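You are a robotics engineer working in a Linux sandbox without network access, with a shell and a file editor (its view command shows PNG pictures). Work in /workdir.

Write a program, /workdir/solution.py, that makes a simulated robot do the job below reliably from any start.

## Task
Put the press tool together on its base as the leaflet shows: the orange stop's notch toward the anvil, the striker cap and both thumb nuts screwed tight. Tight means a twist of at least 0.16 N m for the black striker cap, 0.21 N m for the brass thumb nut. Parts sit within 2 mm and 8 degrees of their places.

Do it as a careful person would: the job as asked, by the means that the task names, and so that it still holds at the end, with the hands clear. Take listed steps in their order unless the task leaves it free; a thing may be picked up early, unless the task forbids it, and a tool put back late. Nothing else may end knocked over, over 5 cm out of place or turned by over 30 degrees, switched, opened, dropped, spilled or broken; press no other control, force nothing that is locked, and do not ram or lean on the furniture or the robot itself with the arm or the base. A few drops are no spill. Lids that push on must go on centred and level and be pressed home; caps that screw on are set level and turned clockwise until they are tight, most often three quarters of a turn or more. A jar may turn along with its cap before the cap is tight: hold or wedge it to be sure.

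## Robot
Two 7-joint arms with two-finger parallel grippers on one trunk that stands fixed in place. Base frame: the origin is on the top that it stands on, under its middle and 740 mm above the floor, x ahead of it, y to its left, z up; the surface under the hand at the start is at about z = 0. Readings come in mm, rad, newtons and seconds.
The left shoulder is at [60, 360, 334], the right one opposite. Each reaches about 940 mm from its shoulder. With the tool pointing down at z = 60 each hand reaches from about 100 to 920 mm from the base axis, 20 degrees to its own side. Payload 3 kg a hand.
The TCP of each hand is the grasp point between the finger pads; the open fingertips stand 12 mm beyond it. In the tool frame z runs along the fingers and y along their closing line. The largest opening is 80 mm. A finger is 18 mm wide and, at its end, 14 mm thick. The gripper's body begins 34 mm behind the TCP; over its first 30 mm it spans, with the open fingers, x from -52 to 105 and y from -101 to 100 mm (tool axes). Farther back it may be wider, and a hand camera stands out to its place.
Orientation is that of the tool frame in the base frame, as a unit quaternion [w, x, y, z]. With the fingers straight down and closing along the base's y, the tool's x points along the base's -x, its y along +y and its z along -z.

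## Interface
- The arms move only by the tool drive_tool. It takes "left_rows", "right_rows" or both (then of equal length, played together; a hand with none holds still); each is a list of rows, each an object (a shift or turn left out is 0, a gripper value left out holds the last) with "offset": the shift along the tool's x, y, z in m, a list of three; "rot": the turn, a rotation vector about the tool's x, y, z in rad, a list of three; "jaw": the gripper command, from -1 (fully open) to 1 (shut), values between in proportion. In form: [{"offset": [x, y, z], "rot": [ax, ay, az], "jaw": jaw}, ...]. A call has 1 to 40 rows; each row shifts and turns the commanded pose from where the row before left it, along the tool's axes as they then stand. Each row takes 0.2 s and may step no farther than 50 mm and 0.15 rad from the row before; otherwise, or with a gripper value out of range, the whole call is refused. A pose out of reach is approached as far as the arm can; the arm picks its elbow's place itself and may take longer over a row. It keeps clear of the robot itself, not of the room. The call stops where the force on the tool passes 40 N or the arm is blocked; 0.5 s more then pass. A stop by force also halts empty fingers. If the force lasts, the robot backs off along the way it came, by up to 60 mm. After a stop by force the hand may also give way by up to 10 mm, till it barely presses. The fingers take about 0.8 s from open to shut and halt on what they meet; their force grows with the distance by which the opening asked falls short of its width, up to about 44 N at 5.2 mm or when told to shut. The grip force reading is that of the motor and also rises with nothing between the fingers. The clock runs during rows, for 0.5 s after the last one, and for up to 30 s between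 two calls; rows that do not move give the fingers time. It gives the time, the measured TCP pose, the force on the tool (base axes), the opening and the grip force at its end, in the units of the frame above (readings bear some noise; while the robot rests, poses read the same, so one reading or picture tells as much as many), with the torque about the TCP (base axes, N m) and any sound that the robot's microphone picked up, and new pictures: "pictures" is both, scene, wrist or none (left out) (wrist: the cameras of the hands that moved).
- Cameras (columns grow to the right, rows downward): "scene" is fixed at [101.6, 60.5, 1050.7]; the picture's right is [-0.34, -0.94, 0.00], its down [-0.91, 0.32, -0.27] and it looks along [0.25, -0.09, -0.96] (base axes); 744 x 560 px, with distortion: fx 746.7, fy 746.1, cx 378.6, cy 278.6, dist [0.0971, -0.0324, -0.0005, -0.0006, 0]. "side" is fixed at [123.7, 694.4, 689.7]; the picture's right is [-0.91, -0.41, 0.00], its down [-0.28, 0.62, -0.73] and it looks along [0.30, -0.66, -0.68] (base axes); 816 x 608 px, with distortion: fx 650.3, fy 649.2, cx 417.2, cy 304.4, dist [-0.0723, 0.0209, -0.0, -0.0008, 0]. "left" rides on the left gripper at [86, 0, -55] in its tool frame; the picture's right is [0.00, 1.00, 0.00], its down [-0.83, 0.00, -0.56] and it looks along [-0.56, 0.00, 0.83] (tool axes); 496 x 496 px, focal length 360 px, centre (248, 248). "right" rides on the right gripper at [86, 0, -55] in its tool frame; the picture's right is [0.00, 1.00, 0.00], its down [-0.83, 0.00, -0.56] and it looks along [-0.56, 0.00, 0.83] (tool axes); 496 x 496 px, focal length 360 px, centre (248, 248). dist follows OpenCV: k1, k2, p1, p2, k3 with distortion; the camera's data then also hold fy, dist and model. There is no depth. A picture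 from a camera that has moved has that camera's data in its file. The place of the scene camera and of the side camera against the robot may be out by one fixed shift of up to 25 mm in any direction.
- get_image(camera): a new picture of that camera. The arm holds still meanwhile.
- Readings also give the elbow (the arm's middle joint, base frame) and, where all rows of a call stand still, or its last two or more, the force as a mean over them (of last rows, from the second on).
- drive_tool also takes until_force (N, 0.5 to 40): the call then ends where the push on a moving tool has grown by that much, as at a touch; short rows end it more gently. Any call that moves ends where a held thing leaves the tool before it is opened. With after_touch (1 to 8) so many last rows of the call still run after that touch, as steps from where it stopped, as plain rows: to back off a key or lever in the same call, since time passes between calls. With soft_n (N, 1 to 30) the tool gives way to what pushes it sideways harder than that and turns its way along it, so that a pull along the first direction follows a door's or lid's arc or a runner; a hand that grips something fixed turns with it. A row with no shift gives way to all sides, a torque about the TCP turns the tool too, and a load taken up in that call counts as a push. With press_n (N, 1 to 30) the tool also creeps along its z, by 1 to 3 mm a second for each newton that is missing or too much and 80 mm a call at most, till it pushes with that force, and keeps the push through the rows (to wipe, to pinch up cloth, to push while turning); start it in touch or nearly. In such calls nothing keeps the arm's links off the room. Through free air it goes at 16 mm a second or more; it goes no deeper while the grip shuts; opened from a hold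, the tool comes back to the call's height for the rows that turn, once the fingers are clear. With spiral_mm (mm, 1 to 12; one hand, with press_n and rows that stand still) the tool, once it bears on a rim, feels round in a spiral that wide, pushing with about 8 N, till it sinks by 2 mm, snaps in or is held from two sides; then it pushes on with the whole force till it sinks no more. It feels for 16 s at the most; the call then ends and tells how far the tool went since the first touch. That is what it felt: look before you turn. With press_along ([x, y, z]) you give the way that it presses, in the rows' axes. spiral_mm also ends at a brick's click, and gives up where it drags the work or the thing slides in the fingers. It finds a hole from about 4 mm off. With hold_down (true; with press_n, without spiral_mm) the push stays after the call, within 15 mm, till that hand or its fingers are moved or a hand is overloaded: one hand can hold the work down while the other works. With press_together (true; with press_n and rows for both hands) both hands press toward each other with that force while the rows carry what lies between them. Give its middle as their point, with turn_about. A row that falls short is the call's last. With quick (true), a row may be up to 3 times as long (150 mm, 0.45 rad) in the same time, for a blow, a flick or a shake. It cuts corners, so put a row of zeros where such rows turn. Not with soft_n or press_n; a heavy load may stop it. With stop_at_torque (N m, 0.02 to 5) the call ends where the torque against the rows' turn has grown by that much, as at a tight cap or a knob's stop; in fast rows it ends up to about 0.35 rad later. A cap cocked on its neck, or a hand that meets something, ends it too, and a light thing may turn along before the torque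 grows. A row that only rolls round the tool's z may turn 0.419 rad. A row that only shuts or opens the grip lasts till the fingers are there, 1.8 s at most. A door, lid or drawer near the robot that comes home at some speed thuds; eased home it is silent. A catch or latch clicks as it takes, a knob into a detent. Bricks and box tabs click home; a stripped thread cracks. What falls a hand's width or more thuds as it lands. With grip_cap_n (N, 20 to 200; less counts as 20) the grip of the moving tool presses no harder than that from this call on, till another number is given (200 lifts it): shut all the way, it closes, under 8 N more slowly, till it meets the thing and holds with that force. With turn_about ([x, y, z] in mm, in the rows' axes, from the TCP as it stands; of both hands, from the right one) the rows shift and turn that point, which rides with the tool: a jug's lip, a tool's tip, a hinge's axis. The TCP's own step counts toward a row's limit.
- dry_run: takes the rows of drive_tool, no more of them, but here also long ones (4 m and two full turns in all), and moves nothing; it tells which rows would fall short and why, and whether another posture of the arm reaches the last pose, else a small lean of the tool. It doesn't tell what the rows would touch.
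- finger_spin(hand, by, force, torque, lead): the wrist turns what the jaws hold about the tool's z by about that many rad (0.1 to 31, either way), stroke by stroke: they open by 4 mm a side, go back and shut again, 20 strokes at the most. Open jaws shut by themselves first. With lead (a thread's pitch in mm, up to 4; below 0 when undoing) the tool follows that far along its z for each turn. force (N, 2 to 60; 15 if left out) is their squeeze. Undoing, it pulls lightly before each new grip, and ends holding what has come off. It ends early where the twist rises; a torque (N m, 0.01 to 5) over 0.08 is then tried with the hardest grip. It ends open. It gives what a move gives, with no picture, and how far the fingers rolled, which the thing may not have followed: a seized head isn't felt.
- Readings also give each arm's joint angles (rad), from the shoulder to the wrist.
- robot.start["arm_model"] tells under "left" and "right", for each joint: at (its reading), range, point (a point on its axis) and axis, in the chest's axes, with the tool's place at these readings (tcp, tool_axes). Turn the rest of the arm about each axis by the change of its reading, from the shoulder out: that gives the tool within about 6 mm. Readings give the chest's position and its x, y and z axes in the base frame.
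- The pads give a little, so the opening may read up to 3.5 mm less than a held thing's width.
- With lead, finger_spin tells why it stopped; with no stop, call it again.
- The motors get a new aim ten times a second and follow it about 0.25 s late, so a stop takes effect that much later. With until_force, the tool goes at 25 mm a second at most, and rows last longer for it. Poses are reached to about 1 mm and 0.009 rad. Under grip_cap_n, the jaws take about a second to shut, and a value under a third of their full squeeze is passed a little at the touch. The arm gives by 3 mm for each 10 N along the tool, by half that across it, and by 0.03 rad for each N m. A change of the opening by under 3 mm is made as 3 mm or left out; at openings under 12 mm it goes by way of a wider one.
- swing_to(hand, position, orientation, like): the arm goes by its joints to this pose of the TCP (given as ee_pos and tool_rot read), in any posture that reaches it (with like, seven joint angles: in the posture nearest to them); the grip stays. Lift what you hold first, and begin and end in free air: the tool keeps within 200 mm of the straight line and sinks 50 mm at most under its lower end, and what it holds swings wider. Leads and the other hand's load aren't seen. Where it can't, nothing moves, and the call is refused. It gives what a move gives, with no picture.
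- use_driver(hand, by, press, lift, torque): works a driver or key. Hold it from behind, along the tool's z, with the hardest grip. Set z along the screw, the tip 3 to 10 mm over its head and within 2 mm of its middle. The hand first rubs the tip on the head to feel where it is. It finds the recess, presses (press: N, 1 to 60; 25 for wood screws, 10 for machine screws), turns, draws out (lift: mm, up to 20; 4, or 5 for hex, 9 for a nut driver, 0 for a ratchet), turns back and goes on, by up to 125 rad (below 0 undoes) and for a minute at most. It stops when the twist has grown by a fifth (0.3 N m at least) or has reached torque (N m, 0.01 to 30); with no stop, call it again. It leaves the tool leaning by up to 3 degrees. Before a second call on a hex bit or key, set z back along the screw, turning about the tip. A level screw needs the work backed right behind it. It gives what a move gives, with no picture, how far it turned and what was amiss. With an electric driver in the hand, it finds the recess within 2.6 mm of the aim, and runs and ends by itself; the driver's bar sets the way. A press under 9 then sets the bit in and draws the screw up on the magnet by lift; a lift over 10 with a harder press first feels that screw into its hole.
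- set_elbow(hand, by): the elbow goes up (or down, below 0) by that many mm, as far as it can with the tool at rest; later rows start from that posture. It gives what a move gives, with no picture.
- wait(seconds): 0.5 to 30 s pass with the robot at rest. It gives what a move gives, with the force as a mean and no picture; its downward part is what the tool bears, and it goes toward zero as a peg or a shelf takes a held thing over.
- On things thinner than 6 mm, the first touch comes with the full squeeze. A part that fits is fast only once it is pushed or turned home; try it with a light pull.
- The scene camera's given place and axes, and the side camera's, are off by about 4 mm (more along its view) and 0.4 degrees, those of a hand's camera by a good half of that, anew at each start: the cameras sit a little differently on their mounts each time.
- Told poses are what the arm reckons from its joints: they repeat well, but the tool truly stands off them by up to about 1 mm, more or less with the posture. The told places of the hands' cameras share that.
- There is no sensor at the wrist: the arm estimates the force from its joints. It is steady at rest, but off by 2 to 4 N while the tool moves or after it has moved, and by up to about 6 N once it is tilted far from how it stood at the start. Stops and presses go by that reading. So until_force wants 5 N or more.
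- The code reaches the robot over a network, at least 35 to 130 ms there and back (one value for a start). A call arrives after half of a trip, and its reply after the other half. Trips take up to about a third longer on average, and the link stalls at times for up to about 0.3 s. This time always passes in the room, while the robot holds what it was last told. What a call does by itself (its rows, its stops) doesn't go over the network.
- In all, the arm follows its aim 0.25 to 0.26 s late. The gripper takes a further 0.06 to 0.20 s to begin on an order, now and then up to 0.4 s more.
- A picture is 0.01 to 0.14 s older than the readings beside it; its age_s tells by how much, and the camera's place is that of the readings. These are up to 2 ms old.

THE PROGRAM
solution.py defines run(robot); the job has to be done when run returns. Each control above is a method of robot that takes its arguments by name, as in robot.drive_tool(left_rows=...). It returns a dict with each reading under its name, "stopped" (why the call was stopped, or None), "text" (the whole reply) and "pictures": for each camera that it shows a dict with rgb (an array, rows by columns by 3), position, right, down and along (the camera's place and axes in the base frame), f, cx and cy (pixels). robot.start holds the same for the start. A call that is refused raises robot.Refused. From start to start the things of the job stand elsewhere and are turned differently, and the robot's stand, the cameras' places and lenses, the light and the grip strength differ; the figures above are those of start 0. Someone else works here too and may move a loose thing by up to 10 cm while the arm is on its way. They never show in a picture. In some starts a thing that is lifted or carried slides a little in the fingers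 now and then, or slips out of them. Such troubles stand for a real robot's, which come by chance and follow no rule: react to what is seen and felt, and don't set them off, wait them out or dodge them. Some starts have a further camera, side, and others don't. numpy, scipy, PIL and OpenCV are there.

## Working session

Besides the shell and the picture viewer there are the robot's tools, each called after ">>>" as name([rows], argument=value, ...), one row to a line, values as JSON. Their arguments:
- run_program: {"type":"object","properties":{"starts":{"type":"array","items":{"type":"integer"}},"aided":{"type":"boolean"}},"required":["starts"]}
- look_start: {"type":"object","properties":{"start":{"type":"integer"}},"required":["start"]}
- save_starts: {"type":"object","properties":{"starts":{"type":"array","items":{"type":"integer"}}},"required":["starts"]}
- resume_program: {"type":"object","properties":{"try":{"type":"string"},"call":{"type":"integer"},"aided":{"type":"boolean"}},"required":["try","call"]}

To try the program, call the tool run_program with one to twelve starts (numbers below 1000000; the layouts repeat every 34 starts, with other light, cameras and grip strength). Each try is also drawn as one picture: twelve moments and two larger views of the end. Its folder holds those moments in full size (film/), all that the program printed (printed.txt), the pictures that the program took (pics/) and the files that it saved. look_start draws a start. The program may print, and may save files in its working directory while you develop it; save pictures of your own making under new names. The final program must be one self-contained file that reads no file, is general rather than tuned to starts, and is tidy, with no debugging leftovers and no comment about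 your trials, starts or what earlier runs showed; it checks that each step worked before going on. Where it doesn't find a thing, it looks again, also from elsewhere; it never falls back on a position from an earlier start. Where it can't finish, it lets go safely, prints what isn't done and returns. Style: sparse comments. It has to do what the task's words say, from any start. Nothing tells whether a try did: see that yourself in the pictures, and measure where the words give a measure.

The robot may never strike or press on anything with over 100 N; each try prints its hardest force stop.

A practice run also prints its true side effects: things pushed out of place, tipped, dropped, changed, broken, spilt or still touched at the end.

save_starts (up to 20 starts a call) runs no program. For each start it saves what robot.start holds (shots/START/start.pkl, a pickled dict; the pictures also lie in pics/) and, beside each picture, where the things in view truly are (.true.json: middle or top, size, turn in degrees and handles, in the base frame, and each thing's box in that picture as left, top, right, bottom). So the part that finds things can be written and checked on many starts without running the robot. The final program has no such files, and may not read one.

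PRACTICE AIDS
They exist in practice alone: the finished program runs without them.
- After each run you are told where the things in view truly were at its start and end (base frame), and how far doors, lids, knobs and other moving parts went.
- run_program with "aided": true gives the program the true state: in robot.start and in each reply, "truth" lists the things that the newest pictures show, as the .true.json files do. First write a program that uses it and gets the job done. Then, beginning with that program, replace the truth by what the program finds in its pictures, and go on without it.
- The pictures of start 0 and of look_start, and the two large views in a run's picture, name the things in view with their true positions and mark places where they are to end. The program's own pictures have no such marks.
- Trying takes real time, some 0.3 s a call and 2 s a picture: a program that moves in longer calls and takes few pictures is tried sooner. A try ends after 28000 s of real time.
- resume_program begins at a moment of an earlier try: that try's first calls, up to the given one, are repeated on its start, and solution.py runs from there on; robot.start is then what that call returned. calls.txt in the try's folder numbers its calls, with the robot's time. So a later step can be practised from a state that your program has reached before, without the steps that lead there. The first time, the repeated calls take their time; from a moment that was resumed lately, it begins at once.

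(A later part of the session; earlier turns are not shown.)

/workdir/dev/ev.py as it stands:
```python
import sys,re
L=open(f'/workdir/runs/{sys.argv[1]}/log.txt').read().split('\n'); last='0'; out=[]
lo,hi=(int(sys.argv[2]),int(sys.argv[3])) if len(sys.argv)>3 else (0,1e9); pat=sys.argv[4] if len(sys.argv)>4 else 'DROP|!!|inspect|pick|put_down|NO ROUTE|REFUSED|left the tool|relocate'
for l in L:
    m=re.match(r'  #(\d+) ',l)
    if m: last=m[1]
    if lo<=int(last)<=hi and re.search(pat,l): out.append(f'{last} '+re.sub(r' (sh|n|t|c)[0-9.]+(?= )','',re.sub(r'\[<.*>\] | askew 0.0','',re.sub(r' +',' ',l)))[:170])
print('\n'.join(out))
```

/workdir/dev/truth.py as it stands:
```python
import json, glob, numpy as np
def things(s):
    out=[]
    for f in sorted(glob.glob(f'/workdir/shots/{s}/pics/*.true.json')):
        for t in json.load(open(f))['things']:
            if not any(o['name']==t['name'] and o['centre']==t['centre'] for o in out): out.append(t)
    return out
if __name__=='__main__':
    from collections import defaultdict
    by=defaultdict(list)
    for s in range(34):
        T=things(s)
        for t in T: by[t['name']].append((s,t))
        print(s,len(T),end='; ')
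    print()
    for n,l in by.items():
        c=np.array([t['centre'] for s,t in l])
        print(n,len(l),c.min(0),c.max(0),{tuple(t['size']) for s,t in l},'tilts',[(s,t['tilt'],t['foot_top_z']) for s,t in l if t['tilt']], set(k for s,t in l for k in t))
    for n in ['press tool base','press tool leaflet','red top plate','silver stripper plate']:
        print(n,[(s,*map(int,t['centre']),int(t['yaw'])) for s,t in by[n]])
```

```bash
cd /workdir && cat src/30_picture.py src/20_arm.py; cat dev/log.py dev/drop.py dev/build.py dev/tfall.py
```

```text
# ---------------------------------------------------------------- pictures and edge fitting

def sample(image, pixels, outside=0):
    """Image values at pixel positions of any batch shape."""
    flat = pixels.reshape(-1, 2).astype(np.float32)
    count = len(flat)
    flat = np.resize(flat, (count // 1024 + 1, 1024, 2))
    values = cv2.remap(image, flat, None, cv2.INTER_LINEAR, borderValue=(outside,) * 4)
    return values.reshape((-1,) + image.shape[2:])[:count].reshape(pixels.shape[:-1] + image.shape[2:])


def told_place(data):
    return Pose(data["position"], Rotation.from_matrix(np.c_[data["right"], data["down"], data["along"]]).as_matrix())


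class Picture:
    """A camera picture with its colours taken relative to the green table top."""

    def __init__(self, data, place, table=None):
        self.place = place
        self.focal, self.centre = data["f"], vec(data["cx"], data["cy"]) - 0.5
        rgb = np.asarray(data["rgb"], np.float32)
        self.size = vec(*rgb.shape[1::-1])
        self.blockers = []
        coarse = np.dstack(np.meshgrid(*[np.arange(1.5, n, 4) for n in self.size]))
        self.floor = self.onto(coarse, 0.0)
        self.open = self.rays(coarse)[..., 2] < -0.15
        smooth = cv2.GaussianBlur(rgb, (0, 0), 1.0)
        self.table = self.table_colour(smooth, table)
        log = np.log((smooth + 8) / (self.table + 8))
        self.colours = cv2.merge([log[..., 0] - log[..., 1], log[..., 2] - log[..., 1], log[..., 1]])
        r, g, b = cv2.split(cv2.GaussianBlur(rgb, (0, 0), 0.8) / self.table)
        channels = cv2.merge([(r + g + b) / 3, 1.5 * (r - g), 1.5 * (b - g)])
        dx, dy = (cv2.Scharr(channels, -1, *order) / 32 for order in ((1, 0), (0, 1)))
        self.tensor = cv2.merge([(dx * dx).sum(2), (dx * dy).sum(2), (dy * dy).sum(2)])

    def table_colour(self, smooth, known):
        colours = smooth[2::4, 2::4][self.open & (self.floor[..., 0] > -60) & (self.floor[..., 0] < 700)]
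        chroma = np.log((colours[:, [0, 2]] + 8) / (colours[:, 1:2] + 8))
        if known is None:
            green = (chroma.mean(1) < -0.08) & (np.abs(chroma[:, 0] - chroma[:, 1]) < 0.25)
        else:
            green = np.linalg.norm(chroma - np.log((known[[0, 2]] + 8) / (known[1] + 8)), axis=1) < 0.06
        green &= colours[:, 1] > 50
        self.sees_table = green.sum() > 300
        if not self.sees_table:
            return vec(135, 148, 127).astype(np.float32) if known is None else known
        level = np.median(colours[green, 1])
        red, blue = (level + 8) * np.exp(np.median(chroma[green], 0)) - 8
        return vec(red, level, blue).astype(np.float32)

    def project(self, points):
        local = (points - self.place.pos) @ self.place.rot
        depth = local[..., 2:]
        plane = np.where(depth > 0.3 * np.linalg.norm(local, axis=-1, keepdims=True),
                         local[..., :2] / np.maximum(depth, 1e-3), 9.0)
        return plane * self.focal + self.centre

    def rays(self, pixels):
        plane = (np.asarray(pixels, float) - self.centre) / self.focal
        return np.concatenate([plane, np.ones_like(plane[..., :1])], -1) @ self.place.rot.T

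    def onto(self, pixels, z):
        """Where the pixels' rays meet a level plane."""
        rays = self.rays(pixels)
        return self.place.pos + rays * (z - self.place.pos[2]) / np.minimum(rays[..., 2:], -1e-3)

    def inside(self, pixels, margin=3):
        return ((pixels > margin) & (pixels < self.size - 1 - margin)).all(-1)

    def without(self, *things):
        """The same picture, leaving out of account whatever these things hide."""
        view = copy.copy(self)
        for thing in things:
            hidden = thing.hides(self.floor.reshape(-1, 3), self.place.pos).reshape(self.open.shape)
            if hidden.any():
                view.blockers, view.open = view.blockers + [thing], view.open & ~hidden
        return view

    def shows(self, points):
        """Which points lie in the frame and behind nothing."""
        shown = self.inside(self.project(points))
        for thing in self.blockers if shown.any() else ():
            shown &= ~thing.hides(points, self.place.pos)
        return shown

    def mm_per_pixel(self, point):
        return max((point - self.place.pos) @ self.place.rot[:, 2], 1.0) / self.focal

    def edge_strength(self, pixels, normals):
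        """Colour change across the given edge normals, less the change along them."""
        xx, xy, yy = np.moveaxis(sample(self.tensor, pixels), -1, 0)
        nx, ny = normals[..., 0], normals[..., 1]
        across = np.maximum(xx * nx * nx + 2 * xy * nx * ny + yy * ny * ny, 0)
        return np.sqrt(across) - np.sqrt(np.maximum(xx + yy - across, 0))

    def edges_of(self, shape, pose):
        """The visible edge points of a shape, their pixels and their normals in the picture."""
        points, tangents = shape.edges(pose.inverse()(self.place.pos))
        points, tangents = pose(points), tangents @ pose.rot.T
        shown = self.shows(points)
        points, tangents = points[shown], tangents[shown]
        pixels = self.project(points)
        along = unit(self.project(points + 0.1 * tangents) - pixels)
        return points, pixels, np.c_[along[:, 1], -along[:, 0]]

    def find_edges(self, pixels, normals, reach):
        """Offsets in pixels to the nearest strong edges along the normals, and a weight for each."""
        steps = np.arange(-reach, reach + 0.01, 0.5)
        profile = self.edge_strength(pixels[:, None] + steps[:, None] * normals[:, None], normals[:, None])
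        left, peak, right = profile[:, :-2], profile[:, 1:-1], profile[:, 2:]
        merit = np.where((peak >= left) & (peak > right), np.sqrt(np.clip(peak, 0, 0.25)), 0)
        merit = merit * np.exp(-0.5 * (steps[1:-1] / (0.6 * reach)) ** 2)
        best = np.arange(len(pixels)), merit.argmax(1)
        left, peak, right = left[best], peak[best], right[best]
        offset = steps[1:-1][best[1]] + 0.25 * (left - right) / np.minimum(left - 2 * peak + right, -1e-6)
        weight = np.clip((peak - 0.008) / 0.03, 0, 1) * (merit[best] > 0)
        return np.where(weight > 0, offset, 0), weight


def freedoms(shifts=(), turns=()):
    """Directions in which a fit may move a thing, each scaled by how far it is likely to go."""
    return np.array([np.r_[s, 0, 0, 0] for s in shifts] + [np.r_[0, 0, 0, t] for t in turns], float).T


def shows_yaw(shape, pose):
    return not shape.round or abs(pose.rot[2, 2]) < 0.7


def on_table(shape, pose, spread=20.0):
    return freedoms(spread * np.eye(3)[:2], [UP * spread / max(shape.radius, shape.height / 2)] * int(shows_yaw(shape, pose)))


class Fit:
    """Moves a shape until its edges lie on edges of the pictures.

    `share` is the part of the visible edge points that found an edge, `count` their number
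    and `error` the likely error along each freedom, as a part of its scale.
    """

    def __init__(self, shape, pose, pictures, free, reaches, pivot=None, anchor=None):
        pivot = shape.height / 2 * UP if pivot is None else pivot
        anchor = anchor or pose
        centre = anchor(pivot)
        state = np.linalg.pinv(free) @ np.r_[pose(pivot) - centre, to_rotvec(pose.rot @ anchor.rot.T)]
        for reach in np.repeat(reaches, 2):
            rows, offsets, weights = [], [], []
            for picture in pictures:
                points, pixels, normals = picture.edges_of(shape, pose)
                offset, weight = picture.find_edges(pixels, normals, reach)
                slope = np.stack([((picture.project(points + 0.1 * e) - pixels) * normals).sum(1) * 10 for e in np.eye(3)], 1)
                rows.append(np.c_[slope, np.cross(points - pose(pivot), slope)] @ free)
                offsets.append(offset)
                weights.append(weight)
            rows, offsets, weights = map(np.concatenate, (rows, offsets, weights))
            step = np.zeros(len(state))
            for scale in reach * vec(0.5, 0.35, 0.25, 0.25):
                trust = weights / (1 + ((offsets - rows @ step) / scale) ** 2) ** 2 / (2 * scale) ** 2
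                normal = rows.T @ (rows * trust[:, None]) + np.eye(len(state))
                step = np.linalg.solve(normal, rows.T @ (trust * offsets) - state)
            state += step
            change = free @ state
            rot = from_rotvec(change[3:]) @ anchor.rot
            pose = Pose(centre + change[:3] - rot @ pivot, rot)
        self.pose, self.count = pose, len(offsets)
        self.share = (np.minimum(2 * weights, 1) * (np.abs(offsets - rows @ step) < 1.1)).sum() / max(self.count, 1)
        self.error = np.sqrt(np.diag(np.linalg.inv(normal)))


def slide(shape, pose, pictures, shifts):
    """The pose after that shift, of those given, which lays the shape's edges best on the pictures' edges."""
    total = -1e-3 * np.linalg.norm(shifts, axis=1)
    for picture in pictures:
        points, _, normals = picture.edges_of(shape, pose)
        every = len(points) // 90 + 1
        points, normals = points[::every], normals[::every]
        strength = picture.edge_strength(picture.project(points + shifts[:, None]), normals)
        total += np.tanh(strength / 0.04).sum(1)
    return pose.moved(shifts[total.argmax()])


def grid(radius, step, axes=np.eye(3)[:2]):
    line = np.arange(-int(radius / step), int(radius / step) + 1) * step
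    cells = np.stack(np.meshgrid(*[line] * len(axes)), -1).reshape(-1, len(axes))
    return cells[np.linalg.norm(cells, axis=1) <= radius] @ np.asarray(axes)


# ---------------------------------------------------------------- arm kinematics

UPPER_ARM = vec(82.5, 0, 316)
FOREARM = vec(-82.5, 0, 384)
WRIST_TO_TCP = vec(-88, 0, 207)

# Balls round the links: the joint whose frame carries each, its centre there and its radius.
SHOULDER_BALLS = [(0, 0, y, 0, 58) for y in (-72, -25, 25, 72)] + [(0, 0, -45, -75, 55), (1, 0, 45, 75, 55)]
UPPER_BALLS = ([(2, 0, 0, z, 57) for z in (120, 165, 210)] + [(2, 40, 35, 265, 55)]
               + [(3, 0, y, 0, 56) for y in (-55, 0, 55)] + [(3, -45, -30, 50, 55)])
FORE_BALLS = ([(3, -82.5, 0, z, 57) for z in (110, 160)] + [(4, 0, -35, -175, 52)]
              + [(4, 0, -80, z, 36) for z in (-140, -100, -60)])
WRIST_BALLS = ([(4, 0, y, 0, 50) for y in (-80, -40, 5)] + [(5, -45, 0, 0, 48)]
               + [(5, -88, 0, z, 47) for z in (-35, 5, 45, 75)])
LINK_BALLS = np.array(SHOULDER_BALLS + UPPER_BALLS + FORE_BALLS + WRIST_BALLS, float)
FIRST_UPPER = len(SHOULDER_BALLS)
FIRST_FORE = FIRST_UPPER + len(UPPER_BALLS)
FIRST_WRIST = FIRST_FORE + len(FORE_BALLS)


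class Arm:
    """Kinematics of one arm. Postures use the right arm's signs and may come in batches."""

    def __init__(self, model, chest):
        self.shoulder = np.add(chest, model["point"][0])
        side = np.sign(model["axis"][0][2])
        self.signs = vec(side, 1, side, 1, side, 1, side)
        self.low, self.high = np.sort(np.array(model["range"]) * self.signs[:, None], axis=1).T
        self.shunned = np.zeros((0, 7))

    def frames(self, q):
        """Places and turns of the seven joints; the last is the tool's."""
        rots = [rot_z(q[..., 0])]
        for i in range(1, 7):
            rots.append(rots[-1] @ (rot_y if i % 2 else rot_z)(q[..., i]))
        elbow = self.shoulder + rots[2] @ UPPER_ARM
        wrist = elbow + rots[3] @ FOREARM
        shoulder = np.broadcast_to(self.shoulder, elbow.shape)
        places = [shoulder, shoulder, shoulder, elbow, wrist, wrist, wrist + rots[5] @ WRIST_TO_TCP]
        return np.stack(places, -2), np.stack(rots, -3)

    def tool(self, q):
        places, rots = self.frames(q)
        return Pose(places[6], rots[6])

    def balls(self, q):
        places, rots = self.frames(q)
        joint = LINK_BALLS[:, 0].astype(int)
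        return places[..., joint, :] + apply(rots[..., joint, :, :], LINK_BALLS[:, 1:4])

    def slack(self, q):
        return np.minimum(q - self.low, self.high - q).min(-1)

    def postures(self, pose, step=0.05):
        """All postures that reach a pose, sampled along the last joint."""
        q7 = np.tile(np.arange(self.low[6], self.high[6], step), 2)
        branch = np.repeat([1, -1], len(q7) // 2)
        rot6 = pose.rot @ rot_z(-q7)
        span = apply(rot6.transpose(0, 2, 1), pose.pos - self.shoulder) - WRIST_TO_TCP
        upper, fore = np.linalg.norm(UPPER_ARM), np.linalg.norm(FOREARM)
        straight = np.arctan2(UPPER_ARM[0], UPPER_ARM[2]) - np.arctan2(FOREARM[0], FOREARM[2])
        with np.errstate(invalid="ignore"):
            q4 = straight + np.arccos(((span ** 2).sum(1) - upper ** 2 - fore ** 2) / (2 * upper * fore))
            span4 = rot_y(-q4) @ UPPER_ARM + FOREARM
            q6 = branch * np.arccos(span4[:, 2] / np.hypot(span[:, 0], span[:, 2]))
        q6 = wrap(q6 - np.arctan2(span[:, 0], span[:, 2]))
        span5 = apply(rot_y(q6), span)
        q5 = wrap(np.arctan2(span4[:, 1], span4[:, 0]) - np.arctan2(span5[:, 1], span5[:, 0]))
        rot3 = rot6 @ rot_y(-q6) @ rot_z(-q5) @ rot_y(-q4)
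        found = []
        for s in (1, -1):
            q1 = np.arctan2(s * rot3[:, 1, 2], s * rot3[:, 0, 2])
            q2 = s * np.arccos(np.clip(rot3[:, 2, 2], -1, 1))
            q3 = np.arctan2(s * rot3[:, 2, 1], -s * rot3[:, 2, 0])
            found.append(np.stack([q1, q2, q3, q4, q5, q6, q7], 1))
        found = np.concatenate(found)
        found = found[np.isfinite(found).all(1)]
        return found[self.slack(found) > 0]

    def follow(self, q, pose):
        """The postures nearest to q that reach a nearby pose, and which of them do."""
        for _ in range(5):
            places, rots = self.frames(q)
            miss = np.c_[(pose.pos - places[:, 6]) / 300, to_rotvec(pose.rot @ rots[:, 6].transpose(0, 2, 1))]
            if np.abs(miss).max() < 2e-3:
                break
            axes = np.stack([rots[:, i, :, 1 if i % 2 else 2] for i in range(7)], 1)
            slopes = np.concatenate([np.cross(axes, places[:, 6:] - places) / 300, axes], -1)
            gram = slopes.transpose(0, 2, 1) @ slopes + 1e-4 * np.eye(6)
            q = q + np.clip((slopes @ np.linalg.solve(gram, miss[..., None]))[..., 0], -0.3, 0.3)
        return q, np.abs(miss).max(1) < 2e-3

    def hops(self, a, b):
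        """Cuts the straight way between two postures into parts on which the tool moves and tilts evenly."""
        share = np.linspace(0, 1, 9)[:, None]
        places, rots = (values[:, 6] for values in self.frames(a + share * (b - a)))
        bulge, sway = (np.linalg.norm(v - v[0] - share * (v[-1] - v[0]), axis=1).max() for v in (places, rots[:, 2]))
        if bulge < 30 and sway < 0.14:
            return [b]
        return self.hops(a, (a + b) / 2) + self.hops((a + b) / 2, b)


# ---- development logging
import pickle as _pk, time as _tm, os as _os, sys as _sys, traceback as _tb
_LOG = open('log.txt', 'w', buffering=1)
np.set_printoptions(precision=1, suppress=True, linewidth=200)
def log(*a): print(*a, file=_LOG)
_KIND={'press tool base':'base','brass anvil':'anvil','steel dowel':'dowel','orange back stop':'stop','black stop collar':'collar','blue die spring':'spring','silver stripper plate':'stripper','red top plate':'plate','steel punch':'punch','black striker cap':'cap','brass thumb nut':'nut','wooden pin block':'block','wooden plate rest':'rack','press tool leaflet':'leaflet'}
class Spy:
    truth = None
    def __init__(s, robot):
        s._r = robot; s.start = robot.start; s.Refused = robot.Refused; s.n = 0; s.last = robot.start; s.job = None
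        _os.makedirs('rec', exist_ok=True)
    def __getattr__(s, name):
        f = getattr(s._r, name)
        def g(**kw):
            s.n += 1
            try: r = f(**kw)
            except s.Refused as e:
                log(f'  #{s.n} REFUSED', name, e, np.array(kw.get('position', 0)), np.round(kw.get('like', 0), 2).tolist()); raise
            if name == 'get_image':
                Spy.truth = r.get('truth')
                c = kw['camera']
                p = dict(r['pictures'][c]); p['rgb'] = cv2.imencode('.png', p['rgb'])[1]
                state = s.job and {'things': [(t.kind, t.pose.pos, t.pose.rot) for t in s.job.room.things], 'loads': {h.name: (h.load.kind, h.load.pose.pos, h.load.pose.rot) for h in s.job.rig.hands if h.load}}
                _pk.dump((c, p, dict({k: v for k, v in s.last.items() if k not in ('pictures', 'text', 'truth', 'arm_model')}, state=state), r.get('truth')), open(f'rec/{s.n:04d}_{c}.pkl', 'wb'))
                log(f'  #{s.n} pic {c}')
            else:
                s.last = r
                h = kw.get('hand') or ('left' if 'left_rows' in kw else 'right')
                o = {k: (round(v, 2) if isinstance(v, float) else v) for k, v in kw.items() if k not in ('hand', 'left_rows', 'right_rows', 'position', 'orientation', 'like', 'press_along')}
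                extra = (r['stopped'] or '').split('): ')[-1][:60]
                heard = [l for l in r.get('text', '').split('\n') if 'sound' in l or 'micro' in l or 'hear' in l]
                log(f"  #{s.n} t{r['time']} {name[:5]} {h[0]}", np.array(r[h + '_ee_pos']), 'F', np.array(r[h + '_ft_force']), 'Tz', r[h + '_torque'][2], 'gap', r[h + '_finger_gap'], r[h + '_grip_force'], o or '', extra or '', heard or '')
            return r
        return g
def _vs_truth(kind, middle):
    T = [t for t in Spy.truth or [] if _KIND.get(t['name']) == kind]
    if not T: return ''
    t = min(T, key=lambda t: np.linalg.norm(middle - t['centre']))
    return f"err {middle - t['centre']} true tilt {t.get('tilt')}"
def _show(x):
    if isinstance(x, Sighting): return f'<{x.kind} {x.middle} tilt {np.degrees(x.pose.tilt):.0f} s{x.score:.2f} sh{x.fit.share:.2f} n{x.fit.count} t{x.tinted:.2f} c{x.crowded:.2f} {_vs_truth(x.kind, x.middle)}>'
    if isinstance(x, Thing): return f'<{x.kind} {x.pose.pos}' + (f' lie {x.lie}' if x.kind in LIES and x.lie else '') + '>'
    if isinstance(x, Seat): return f'seat:{x.kind}'
    if isinstance(x, Hand): return x.name
    if isinstance(x, Leg): return f'leg({x.hand.name} {x.cost:.1f} gap {x.gap})'
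    if isinstance(x, Grip): return f'grip({x.width} {x.cost:.1f} askew {x.askew} lie {x.lie})'
    if isinstance(x, (list, tuple)): return '[' + ' '.join(filter(None, map(_show, x))) + ']'
    if isinstance(x, (Picture, Pose)): return ''
    return f'{x:.2f}' if isinstance(x, float) else str(x)
_DEPTH = [0]
_SEEN = []
def _wrap(cls, name, before=True, seen=False):
    f = getattr(cls, name)
    def g(self, *a, **k):
        if before: log('>', name, *map(_show, a))
        t = _tm.process_time(); del _SEEN[:]
        r = f(self, *a, **k)
        if not before: log('<', name, '->', _show(r), *(map(_show, sorted(_SEEN, key=lambda s: -s.score)[:2]) if seen else ()), '%.1fs' % (_tm.process_time() - t))
        return r
    setattr(cls, name, g)
for _n in ('recover', 'pick', 'put_down', 'set_aside', 'deliver', 'tighten', 'find_near', 'find_lost', 'relocate_base', 'finish', 'search'): _wrap(Job, _n)
for _n in ('find_base', 'find_part', 'find_load', 'height_over_seat'): _wrap(Job, _n, False, True)
_insp = Job.inspect
def _insp2(self, part):
    t = _tm.process_time(); del _SEEN[:]; _insp(self, part); s = [x for x in _SEEN if x.pose is part.pose]
    log('< inspect', _show(part), _show(s[-1:]), 'kept' if part in self.room.things else 'DROPPED', '%.1fs' % (_tm.process_time() - t))
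Job.inspect = _insp2
_hs = held_sighting
def held_sighting(load, picture):
    r = _hs(load, picture); T = [t for t in Spy.truth or [] if _KIND.get(t['name']) == load.kind]
    if T:
        t = min(T, key=lambda t: np.linalg.norm(picture.tool.pos - t['centre'])); c = picture.tool.inverse()(t['centre'])
        log('< HELD', load.kind, 'true-grasp', c - load.grip.tool.inverse()(load.shape.height / 2 * UP), 'tilt', t.get('tilt'), 'seen-true', picture.tool.inverse()(r.middle) - c, 'tilt %.0f sh %.2f' % (np.degrees(r.pose.tilt), r.fit.share))
    del _SEEN[:]
    return r
for _n in ('direct_pick', 'insert', 'twist_borne', 'measure'): _wrap(Job, _n, False)
_si = Sighting.__init__
def _si2(self, *a, **k): _si(self, *a, **k); _SEEN.append(self)
Sighting.__init__ = _si2
_inv = inventory
def inventory(room, pictures, wanted):
    old = list(room.things); w = dict(wanted); t = _tm.process_time(); _inv(room, pictures, wanted); del _SEEN[:]
    log('< inventory', w if len(w) < 8 else '', 'missing', dict(+wanted), room.right_wall, room.back_wall, '%.1fs' % (_tm.process_time() - t))
    for t in room.things:
        if t not in old: log('    ', _show(t))
_clutter = clutter
def clutter(room, pictures):
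    r = _clutter(room, pictures); log('< clutter', [(t.pose.pos[:2].round().tolist(), t.shape.solids[0].half[:2].round().tolist()) for t in r]); return r
_gone = Job.gone
def _gone2(self, pictures):
    r = _gone(self, pictures)
    if r: log('< GONE', _show(r))
    return r
Job.gone = _gone2
_ji = Job.__init__
def _ji2(self, rig): _ji(self, rig); rig.robot.job = self
Job.__init__ = _ji2
_print = print
def print(*a, **k):
    if not k: _print('!!', *a, file=_LOG)
    if isinstance(_sys.exception(), ValueError): _print('!! VALUEERROR', _tb.format_exc(), file=_LOG)
    if k or 'trying' not in str(a[0]): _print(*a, **k)
_run = run
def run(robot):
    try: _run(Spy(robot))
    except Exception:
        log('!! CRASH', _tb.format_exc()); raise
    log('cpu', _tm.process_time())
_route = Planner.route
def _route2(self, start, goal, balls, rng):
    t = _tm.process_time(); r = _route(self, start, goal, balls, rng)
    if r is None:
        q = np.array([start, goal]); pl, ro = self.arm.frames(q)
        log('< NO ROUTE', start.round(2).tolist(), goal.round(2).tolist(), pl[:, 6].round().tolist(), 'arm', self.arm_gap(q), 'hand', self.hand_gap(pl[:, 6], ro[:, 6], balls), '%.1fs' % (_tm.process_time() - t))
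    return r
Planner.route = _route2
_deliver = Job.deliver
_DROPPED = collections.Counter()
def _deliver2(job, hand, seat):
    rig = job.rig; load = hand.load
    rng = np.random.default_rng(int(abs(hand.pose.pos[0]) * 10))
    if not _DROPPED[seat] and load.kind not in ('plate', 'stripper') and load.kind == seat.kind and not load.grip.lie:
        _DROPPED[seat] += 1
        leg = next(filter(None, (plan_rest(rig, hand, load, s) for s in itertools.islice(free_spots(job.room, 60, vec(380, 0, 0)), 4))), None)
        if leg:
            rig.go(hand, leg.q)
            low = leg.poses[-1]; tilt = 0 if load.kind == 'dowel' else 1.25 if load.kind in ('nut', 'cap', 'stop', 'anvil') else 0.9
            for sign, dz in itertools.product((1, -1), (45, 60, 80)):
                goal = Pose(low.pos + dz * UP, low.rot @ rot_y(sign * tilt - np.arcsin(low.rot[2, 0])))
                ok = best_leg(rig.planner(hand), hand, [Leg(0, [goal], OPEN)])
                if ok and rig.swing(hand, ok.q): break
            hand.set_jaws(OPEN); hand.set_jaws(0); log('DROP', load.kind, hand.pose.pos)
            raise Trouble('dropped on purpose')
    return _deliver(job, hand, seat)
Job.deliver = _deliver2
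import glob,sys
def text(skip=()): return ''.join(open(f).read() for f in sorted(glob.glob('/workdir/src/*.py')) if not any(k in f for k in skip))
if __name__=='__main__':
    t=text()
    open('/workdir/dev/sol.py','w').write(t)
    if len(sys.argv)>1:
        for f in sys.argv[1:]:
            if f!='final': t+='\n'+open(f).read()
        open('/workdir/solution.py','w').write(t)
import sys,time,ast; sys.path.insert(0,'/workdir/dev')
from tw import *
import sol
cv2.setNumThreads(1)
s=int(sys.argv[1]); run=f'023_start{s}'; part=int(sys.argv[2]); nparts=int(sys.argv[3])
drops=[l for l in open(f'/workdir/runs/{run}/log.txt') if l.startswith('DROP') and 'calls' in l]
have=sorted(int(os.path.basename(f)[:4]) for f in glob.glob(f'/workdir/runs/{run}/rec/*'))
def show(x,t): return f"[L{x.lie} e{np.linalg.norm(x.middle-t['centre']):.0f} y{np.degrees(np.arctan2(x.pose.rot[1,2],x.pose.rot[0,2]) if x.lie and x.shape.round else x.pose.yaw):.0f} s{x.score:.2f} m{x.merit:.1f} t{x.tinted:.2f}]"
for l in drops[part::nparts]:
    t=ast.literal_eval(l[l.index('{'):l.rindex('}')+1]); a,b=map(int,l.split('calls')[1].split()); kind=KIND[t['name']]
    if kind in('plate','stripper'): continue
    ns=[n for n in have if a<=n<=b]; rig,pics=pictures(run,ns); c=np.array(t['centre'])
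    st=pickle.load(open(glob.glob(f'/workdir/runs/{run}/rec/{ns[0]:04d}_*')[0],'rb'))[2]['state']['things']
    things=[Thing(k,Pose(p,r),3.) for k,p,r in st if k in SHAPES and k!='leaflet']
    things=[x for x in things if x.kind not in GRIPS or x.pose.tilt>.02 or any(KIND.get(o['name'])==x.kind and np.linalg.norm(x.middle-o['centre'])<12 for p in pics for o in p.raw) or not any(p.inside(p.project(x.middle)) for p in pics)]
    t0=time.time(); far=fallen_sightings(kind,pics[0],c[:2]-130,c[:2]+130,things); t1=time.time()
    out=f"{s} #{ns[0]} {kind} tilt {t['tilt']} yaw {t['yaw']} far {' '.join(show(x,t) for x in far[:1])} {t1-t0:.1f}s"
    near=pics[1:3]; tries=[x for p in near for x in fallen_sightings(kind,p,c[:2]-35,c[:2]+35,things)[:8]]
    views=[p.without(*things) for p in near]
    joint=sorted((Sighting(kind,x.pose,views,3.0) for x in tries),key=lambda x:-x.merit)
    alt=[x for x in joint if x.lie!=joint[0].lie or x.pose.rot[:,2]@joint[0].pose.rot[:,2]<.8]
    print(out,'| joint',*[show(x,t) for x in joint[:1]+alt[:1]],'%.1fs'%(time.time()-t1),flush=True)
```

```bash
cd /workdir && cat dev/tw.py | head -70; python3 dev/ev.py 024_start71 0 200 | cut -c1-220 | head -60
```

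```text
# true worlds for offline checks
import sys; sys.path.insert(0,'/workdir/dev')
from sol import *
from truth import things
import pickle
np.set_printoptions(precision=2,suppress=True,linewidth=200)
KIND={'press tool base':'base','brass anvil':'anvil','steel dowel':'dowel','orange back stop':'stop','black stop collar':'collar','blue die spring':'spring','silver stripper plate':'stripper','red top plate':'plate','steel punch':'punch','black striker cap':'cap','brass thumb nut':'nut','wooden pin block':'block','wooden plate rest':'rack','press tool leaflet':'leaflet'}
def true_things(T):
    out=[]
    for t in T:
        k=KIND.get(t['name'])
        if not k: continue
        x,y,z=t['centre'];a=np.radians(t['yaw'])
        if k=='leaflet': P=flat_pose(x,y,0,a)@Pose((0,-96.5,0),rot_x(LEAFLET_LEAN))
        else: P=flat_pose(x,y,z-t['size'][2]/2,a)
        out.append(Thing(k,P,10 if k=='leaflet' else 1))
    return out
def start(s): return pickle.load(open(f'/workdir/shots/{s}/start.pkl','rb'))
WALL={0:-540,1:-540,2:-1040,3:-540,4:-590,5:-540,6:-640,7:-540,8:-540,9:-540,10:-540,11:-1040,12:-640,13:-640,14:-940,15:-1040,16:-740,17:-640,18:-540,19:-740,20:-540,21:-740,22:-540,23:-540,24:-640,25:-740,26:-540,27:-590,28:-540,29:-740,30:-840,31:-640,32:-640,33:-640}
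LEAF={2:(610,-380),3:(610,20),8:(610,0),11:(630,-410),14:(610,-350),15:(640,-460),18:(620,0),26:(610,20),32:(610,0)}
def true_room(s):
    r=Room(); r.right_wall=WALL[s]+5; r.back_wall=690 if s in(4,13,27,28) else 740
    T=things(s)
    if s in LEAF: T.append({'name':'press tool leaflet','centre':[*LEAF[s],133],'yaw':-90})
    r.things=true_things(T); return r
import glob, os
class FakeRobot:
    class Refused(Exception): pass
    def __init__(s,start): s.start=start
_S0=None
def rec(path):
    global _S0
    _S0=_S0 or start(0)
    c,p,reading,truth=pickle.load(open(path,'rb')); p['rgb']=cv2.imdecode(p['rgb'],1)
    reading=dict(reading,arm_model=_S0['arm_model'])
    return c,p,reading,truth
def draw(pic,things,others=(),scale=1,col=(0,255,255),im=None):
    if im is None: im=cv2.resize(np.ascontiguousarray(pic.rgb[:,:,::-1]),None,fx=scale,fy=scale,interpolation=cv2.INTER_CUBIC)
    for t in things:
        blockers=pic.blockers; pic.blockers=[b for b in blockers if b is not t]
        _,px,n=pic.edges_of(t.shape,t.pose,[o for o in others if o is not t]); pic.blockers=blockers
        for u in (px+.5)*scale-.5: im[int(round(u[1])),int(round(u[0]))]=col
    return im
def pictures(run,only=None):
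    """a rig and the recorded hand pictures of a run, calibrated"""
    if not run.startswith('/'): run='/workdir/runs/'+run
    out=[]; rig=None
    for f in sorted(glob.glob(run+'/rec/*.pkl')):
        if rig and only is not None and int(os.path.basename(f)[:4]) not in only: continue
        c,p,reading,truth=rec(f)
        if c not in('left','right'): continue
        if rig is None:
            rig=Rig(FakeRobot(dict(reading,left_finger_gap=80,right_finger_gap=80)))
            for h in rig.hands:
                h.calibrate(dict(p,rgb=cv2.imread(f'{run}/pics/000_{h.name}.png')[:,:,::-1]))
            if only is not None and int(os.path.basename(f)[:4]) not in only: continue
        rig.reading=reading; h=rig.hands[c=='right']
        pic=h.picture(p); pic.rgb=p['rgb']; pic.truth=true_things(truth or []); pic.raw=truth; pic.name=run[-10:]+'/'+os.path.basename(f)[:-4]; pic.gap=h.gap; pic.grip=reading[c+'_grip_force']; pic.hand=h
        out.append(pic)
    return rig,out
def all_truth(pics):
    out=[]
    for p in pics:
        for t in p.raw or []:
            if not any(o['name']==t['name'] and np.linalg.norm(np.subtract(o['centre'],t['centre']))<3 for o in out): out.append(t)
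    return out
def tile(ims,cols,path='/workdir/view/a.png'):
    h=max(i.shape[0] for i in ims); w=max(i.shape[1] for i in ims)
    ims=[cv2.copyMakeBorder(i if i.ndim==3 else np.dstack([i]*3),0,h-i.shape[0],0,w-i.shape[1],0) for i in ims]
    while len(ims)%cols: ims.append(ims[0]*0)
27 < inspect <plate [505.1 415.1 19.6] tilt 7 s0.72 err [-0.9 0.1 -0.4] true tilt 7> kept 1.8s
33 < inspect <stripper [379.2 365.9 18. ] tilt 0 s0.71 err [0.2 0.9 0. ] true tilt 0> kept 1.5s
41 < NO ROUTE [-0.42, 0.31, -0.95, 2.45, 0.15, 0.29, 0.64] [0.2, -0.78, -1.97, 2.13, -0.67, 0.7, -0.88] [[133.0, -165.0, 157.0], [-42.0, -213.0, 158.0]] arm [38.3 25.5] hand
46  #46 REFUSED swing_to it found no way there; nothing moved [ 69.1 -149.3 157.7] [-0.54, 1.64, 1.72, 2.96, -1.2, 1.86, -2.24]
47  #47 REFUSED swing_to it found no way there; nothing moved [ 72.6 -148.8 183.5] [-0.54, 1.56, 1.85, 2.95, -1.07, 1.81, -2.27]
48  #48 REFUSED swing_to it found no way there; nothing moved [ 71.9 -148.9 196.6] [-0.55, 1.51, 1.91, 2.94, -1.0, 1.79, -2.29]
50  #50 REFUSED swing_to it found no way there; nothing moved [ 71.9 -148.9 196.6] [-0.55, 1.51, 1.91, 2.94, -1.0, 1.79, -2.29]
51  #51 REFUSED swing_to it found no way there; nothing moved [ 69.1 -149.3 157.7] [-0.54, 1.64, 1.72, 2.96, -1.2, 1.86, -2.24]
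52  #52 REFUSED swing_to it found no way there; nothing moved [ 72.8 -148.4 180.2] [-0.54, 1.56, 1.83, 2.95, -1.08, 1.82, -2.26]
53  #53 REFUSED swing_to it found no way there; nothing moved [ 72.7 -148.1 191.7] [-0.54, 1.53, 1.89, 2.94, -1.03, 1.8, -2.28]
55  #55 REFUSED swing_to it found no way there; nothing moved [ 72.7 -148.1 191.7] [-0.54, 1.53, 1.89, 2.94, -1.03, 1.8, -2.28]
56  #56 REFUSED swing_to it found no way there; nothing moved [ 69.1 -149.3 157.7] [-0.54, 1.64, 1.72, 2.96, -1.2, 1.86, -2.24]
57  #57 REFUSED swing_to it found no way there; nothing moved [ 72.7 -148.5 177.5] [-0.54, 1.57, 1.82, 2.95, -1.1, 1.82, -2.26]
58  #58 REFUSED swing_to it found no way there; nothing moved [ 73. -148.2 187.6] [-0.54, 1.53, 1.87, 2.94, -1.05, 1.8, -2.28]
59  #59 REFUSED swing_to it found no way there; nothing moved [ 72.7 -148. 192.7] [-0.55, 1.52, 1.89, 2.94, -1.02, 1.79, -2.28]
59 < inspect <dowel [ 74.7 -280.8 3.9] tilt 90 s0.77 err [-394.3 -102.8 -19.1] true tilt 0> kept 10.7s
60  #60 REFUSED swing_to it found no way there; nothing moved [ 169.7 -165.5 167.5] [-0.58, 1.23, 1.89, 2.97, -1.26, 1.93, -2.33]
61  #61 REFUSED swing_to it found no way there; nothing moved [ 119.8 -156.1 175.9] [-0.56, 1.36, 1.9, 2.95, -1.13, 1.86, -2.31]
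62  #62 REFUSED swing_to it found no way there; nothing moved [ 95.5 -151.7 185.2] [-0.56, 1.43, 1.91, 2.94, -1.06, 1.82, -2.3]
63  #63 REFUSED swing_to it found no way there; nothing moved [ 83.7 -149.8 191. ] [-0.55, 1.47, 1.91, 2.94, -1.03, 1.8, -2.29]
82 < inspect <dowel [ 70.4 443.2 3.9] tilt 90 s0.82 err [-395.6 581.2 -19.1] true tilt 0> [] kept 0.3s
82 < direct_pick -> [leg(left 2.2 gap 52) grip(30 0.0 lie 0) leg(left 1.8 gap 38)] 1.6s
82 > pick <anvil [ 74.8 -118.8 11. ] tilt 0 s0.70 err [-1.2 -0.8 0. ] true tilt 0> leg(left 2.2 gap 52) grip(30 0.0 lie 0) leg(left 1.8 gap 38)
98 DROP anvil [ 325.1 -334.5 83.6]
98 !! dropped on purpose; trying again
116 < inspect <anvil [ 340.5 -323.1 11. ] tilt 180 s0.78 err [-0.5 -0.1 0. ] true tilt 0> kept 3.7s
116 < direct_pick -> None 3.9s
116 < direct_pick -> None 2.1s
116 < direct_pick -> [leg(left 3.1 gap 52) grip(30 1.7 lie 1) leg(left 3.2 gap 38)] 0.4s
116 > pick <anvil [ 340.5 -323.1 11. ] tilt 180 s0.78 err [-0.5 -0.1 0. ] true tilt 0> leg(right 0.7 gap 52) grip(30 1.7 lie 2) leg(right 1.4 gap 44)
133 < inspect <anvil [ 340.3 -323.1 11. ] tilt 180 s0.82 err [-0.7 -0.1 0. ] true tilt 0> kept 3.5s
142 < inspect <spring [149.7 -27.9 15.4] tilt 0 s0.70 err [-0.3 0.1 -0.6] true tilt 0> kept 4.6s
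142 < direct_pick -> None 4.1s
142 < direct_pick -> None 2.0s
142 < direct_pick -> [leg(left 3.3 gap 52) grip(30 1.7 lie 1) leg(left 3.1 gap 38)] 0.3s
142 > pick <anvil [ 340.3 -323.1 11. ] tilt 180 s0.82 err [-0.7 -0.1 0. ] true tilt 0> leg(right 0.5 gap 52) grip(30 1.7 lie 2) leg(right 1.8 gap 44)
158 < inspect <anvil [ 340.9 -323.5 11. ] tilt 0 s0.77 err [-0.1 -0.5 0. ] true tilt 0> kept 3.3s
167 < inspect <spring [150.3 -28. 15.4] tilt 0 s0.75 err [ 0.3 0. -0.6] true tilt 0> kept 3.9s
167 < direct_pick -> [leg(left 0.8 gap 52) grip(30 0.0 lie 0) leg(left 1.8 gap 38)] 0.8s
167 > pick <anvil [ 340.9 -323.5 11. ] tilt 0 s0.77 err [-0.1 -0.5 0. ] true tilt 0> leg(left 0.8 gap 52) grip(30 0.0 lie 0) leg(left 1.8 gap 38)
190 < direct_pick -> None 0.4s
190 < direct_pick -> None 0.2s
190 < direct_pick -> [leg(right 0.6 gap 48) grip(26 0.0 lie 0) leg(right 1.2 gap 34)] 0.8s
190 > pick <collar [ 156.8 -261.9 13. ] tilt 0 s0.68 err [-0.2 -0.9 0. ] true tilt 0> leg(right 4.2 gap 48) grip(26 1.4 lie 0) leg(right 0.7 gap 40)
198 !! the right hand did not get through: fell short; trying again
200 < direct_pick -> None 0.6s
200 < direct_pick -> None 0.3s
200 < direct_pick -> [leg(right 0.9 gap 48) grip(26 0.0 lie 0) leg(right 1.5 gap 34)] 1.2s
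200 > pick <collar [ 157.4 -260.9 13. ] tilt 0 s0.68 err [0.4 0.1 0. ] true tilt 0> leg(right 4.2 gap 48) grip(26 1.7 lie 0) leg(right 1.1 gap 40)
```

```bash
cd /workdir && head -60 runs/024_start71/log.txt | cut -c1-200; cat dev/m.py; ls runs/024_start71/rec | head -20
```

```text
  #1 t1.8 drive l [490.4 366.3 370.3] F [ 1.3 -0.4  1.4] Tz -0.02 gap 79.9 0.1   
  #2 t3.4 drive r [ 667.7 -141.3  369.8] F [ 0.4 -1.  -0.2] Tz 0.02 gap 79.9 0.0   
  #3 t6.1 swing r [ 380.  -299.   308.7] F [ 0.1  0.3 -0.3] Tz 0.14 gap 79.9 0.1   
  #4 pic right
  #5 t13.8 swing r [ 292.6 -137.   299.1] F [0.5 0.4 0.1] Tz 0.01 gap 79.9 0.2   
  #6 t14.8 swing r [ 292.5 -136.9  246.6] F [ 0.7 -0.8  1.3] Tz 0.32 gap 79.9 0.2   
  #7 pic right
  #8 t21.5 swing r [ 350.6 -269.1  361. ] F [ 0.2 -0.2 -0.1] Tz -0.01 gap 79.9 0.0   
  #9 t22.5 swing r [ 350.4 -268.8  308.8] F [0.6 0.3 1.4] Tz 0.24 gap 79.9 0.2   
  #10 pic right
  #11 t24.0 swing r [ 328.3 -130.   308.5] F [-0.4 -1.5  0. ] Tz 0.04 gap 79.9 0.1   
  #12 pic right
  #13 t29.3 swing r [ 331.  -130.   308.5] F [ 1.2 -1.4 -0.1] Tz 0.03 gap 79.9 0.1   
  #14 pic right
  #15 t33.7 swing r [ 528.9 -360.2  625.8] F [ 0.1 -1.4  0.9] Tz 0.08 gap 79.9 0.0   
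  #16 t37.7 swing l [331.7  89.7 309.3] F [1.6 0.4 0.5] Tz 0.1 gap 79.9 0.1   
  #17 pic left
  #18 t43.0 swing l [328.5  90.1 308.8] F [0.9 0.5 0.2] Tz 0.1 gap 79.9 0.1   
  #19 pic left
  #20 t44.5 swing l [350.  230.  308.8] F [ 0.3 -1.5  0.8] Tz 0.01 gap 79.9 0.1   
  #21 pic left
  #22 t50.7 swing l [331.7 309.6 309. ] F [ 0.7 -1.6  0.1] Tz -0.01 gap 79.9 0.0   
  #23 pic left
< inventory  missing {'dowel': 2} -540.0 745.0 15.0s
     <leaflet [518.4  58.4   0. ] tilt 62 s0.88 sh0.88 n216 t0.95 c0.32 >
     <leaflet [745.7 686.3   0. ] tilt 62 s0.36 sh0.59 n68 t0.99 c0.50 >
     <base [305.8  30.1  60.8] tilt 0 s0.78 sh0.78 n1398 t0.96 c0.05 err [-0.2  0.1 -0.2] true tilt 0>
     <plate [508.3 416.2  19.4] tilt 7 s0.72 sh0.80 n326 t1.00 c0.11 err [ 2.3  1.2 -0.6] true tilt 7>
     <stripper [378.7 365.8  18. ] tilt 0 s0.71 sh0.71 n475 t0.90 c0.13 err [-0.3  0.8  0. ] true tilt 0>
     <block [ 470.9 -182.2   10. ] tilt 0 s0.69 sh0.69 n424 t0.97 c0.01 >
     <rack [433.3 355.6   7. ] tilt 0 s0.82 sh0.82 n373 t0.68 c0.10 err [0.3 0.6 0. ] true tilt 0>
     <stop [107.3 178.9   6. ] tilt 0 s0.84 sh0.84 n372 t0.89 c0.02 err [-0.7  0.9  0. ] true tilt 0>
     <nut [403.6 113.6   8. ] tilt 0 s0.77 sh0.77 n207 t0.83 c0.02 err [-0.4  0.6  0. ] true tilt 0>
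     <anvil [  74.8 -118.8   11. ] tilt 0 s0.70 sh0.70 n264 t0.89 c0.01 err [-1.2 -0.8  0. ] true tilt 0>
     <nut [ 276.8 -203.1    8. ] tilt 0 s0.62 sh0.62 n216 t0.92 c0.00 err [-0.2 -0.1  0. ] true tilt 0>
     <collar [ 368.7 -114.6   13. ] tilt 0 s0.72 sh0.72 n230 t0.80 c0.00 err [0.7 0.4 0. ] true tilt 0>
     <collar [ 156.8 -261.9   13. ] tilt 0 s0.68 sh0.68 n189 t0.87 c0.00 err [-0.2 -0.9  0. ] true tilt 0>
     <cap [ 217.3 -120.3   16. ] tilt 0 s0.62 sh0.62 n316 t0.91 c0.00 err [ 0.3 -0.3  0. ] true tilt 0>
     <spring [342.7 185.3  16. ] tilt 0 s0.89 sh0.89 n232 t0.90 c0.00 err [-0.3  0.3  0. ] true tilt 0>
     <spring [148.4 -27.5  16. ] tilt 0 s0.78 sh0.78 n176 t0.97 c0.00 err [-1.6  0.5  0. ] true tilt 0>
     <punch [ 342.  -223.4   33.5] tilt 0 s0.63 sh0.63 n345 t0.94 c0.00 err [-0.  -0.4 -0.5] true tilt 0>
< clutter [([322.0, 547.0], [50.0, 74.0])]
  #24 t69.1 swing l [585.8 416.4 203.9] F [0.1 0.  1.5] Tz 0.18 gap 79.9 0.1   
  #25 pic left
  #26 t74.4 swing l [431.6 416.3 203.9] F [ 1.2 -1.5  0.1] Tz 0.03 gap 79.9 0.0   
  #27 pic left
< inspect <plate [505.1 415.1  19.6] tilt 7 s0.72 sh0.80 n326 t1.00 c0.11 err [-0.9  0.1 -0.4] true tilt 7> [<plate [505.1 415.1  19.6] tilt 7 s0.74 sh0.83 n500 t0.98 c0.09 err [-0.9  0.1 -0.4] true t
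  #28 t80.9 swing l [455.6 366.1 202.6] F [ 1.3 -0.5  0.7] Tz 0.15 gap 79.9 0.0   
  #29 pic left
  #30 t86.2 swing l [528.4 360.8 625.9] F [ 0.8 -2.4  0. ] Tz 0.15 gap 79.9 0.0   
  #31 t89.3 swing r [573.9 156.2 247.8] F [ 0.5 -0.4 -0.3] Tz 0.09 gap 79.9 0.0   
  #32 t91.7 swing r [302.4 365.1 203. ] F [ 0.7  0.  -0.8] Tz 0.1 gap 79.9 0.1   
  #33 pic right
< inspect <stripper [379.2 365.9  18. ] tilt 0 s0.71 sh0.71 n475 t0.90 c0.13 err [0.2 0.9 0. ] true tilt 0> [<stripper [379.2 365.9  18. ] tilt 0 s0.73 sh0.73 n392 t0.85 c0.13 err [0.2 0.9 0. ] true t
> search []
< inventory {'dowel': 2} missing {'dowel': 2} -540.0 745.0 0.8s
  #34 t117.0 swing r [529.4 -25.6 535.6] F [-0.3 -0.3 -0.2] Tz 0.12 gap 79.9 0.0   
  #35 t119.1 swing r [ 528.3 -358.9  626. ] F [-0.2 -2.   0.3] Tz 0.09 gap 79.9 0.1   
  #36 t121.6 swing l [551.6   1.3 532.3] F [ 1.4 -1.   0.9] Tz 0.1 gap 79.9 0.0   
  #37 t125.0 swing l [ 198.1 -277.9  158.1] F [ 3.5 -0.3  0.9] Tz -0.04 gap 79.9 0.1   
import sys; sys.path.insert(0,'/workdir/dev')
import pickle,cv2,numpy as np,glob
run,cols,scale=sys.argv[1],int(sys.argv[2]),float(sys.argv[3]); ims=[]
for n in sys.argv[4:]:
    f=glob.glob(f'/workdir/runs/{run}/rec/{int(n):04d}_*')[0]
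    im=cv2.imdecode(pickle.load(open(f,'rb'))[1]['rgb'],1)[:,:,::-1].copy()
    im=cv2.resize(im,None,fx=scale*496/im.shape[1],fy=scale*496/im.shape[0],interpolation=cv2.INTER_CUBIC if scale>1 else cv2.INTER_AREA); cv2.putText(im,n,(5,16),0,.5,(0,0,255),1); ims.append(im)
while len(ims)%cols: ims.append(ims[0]*0)
cv2.imwrite('/workdir/view/a.png',np.vstack([np.hstack(ims[i:i+cols]) for i in range(0,len(ims),cols)]))
0004_right.pkl
0007_right.pkl
0010_right.pkl
0012_right.pkl
0014_right.pkl
0017_left.pkl
0019_left.pkl
0021_left.pkl
0023_left.pkl
0025_left.pkl
0027_left.pkl
0029_left.pkl
0033_right.pkl
0038_left.pkl
0041_left.pkl
0067_right.pkl
0069_right.pkl
0071_right.pkl
0073_right.pkl
0075_left.pkl
```

```bash
cd /workdir && python3 dev/m.py 024_start71 3 1 4 7 10 12 14 17
```

```text
(no output)
```

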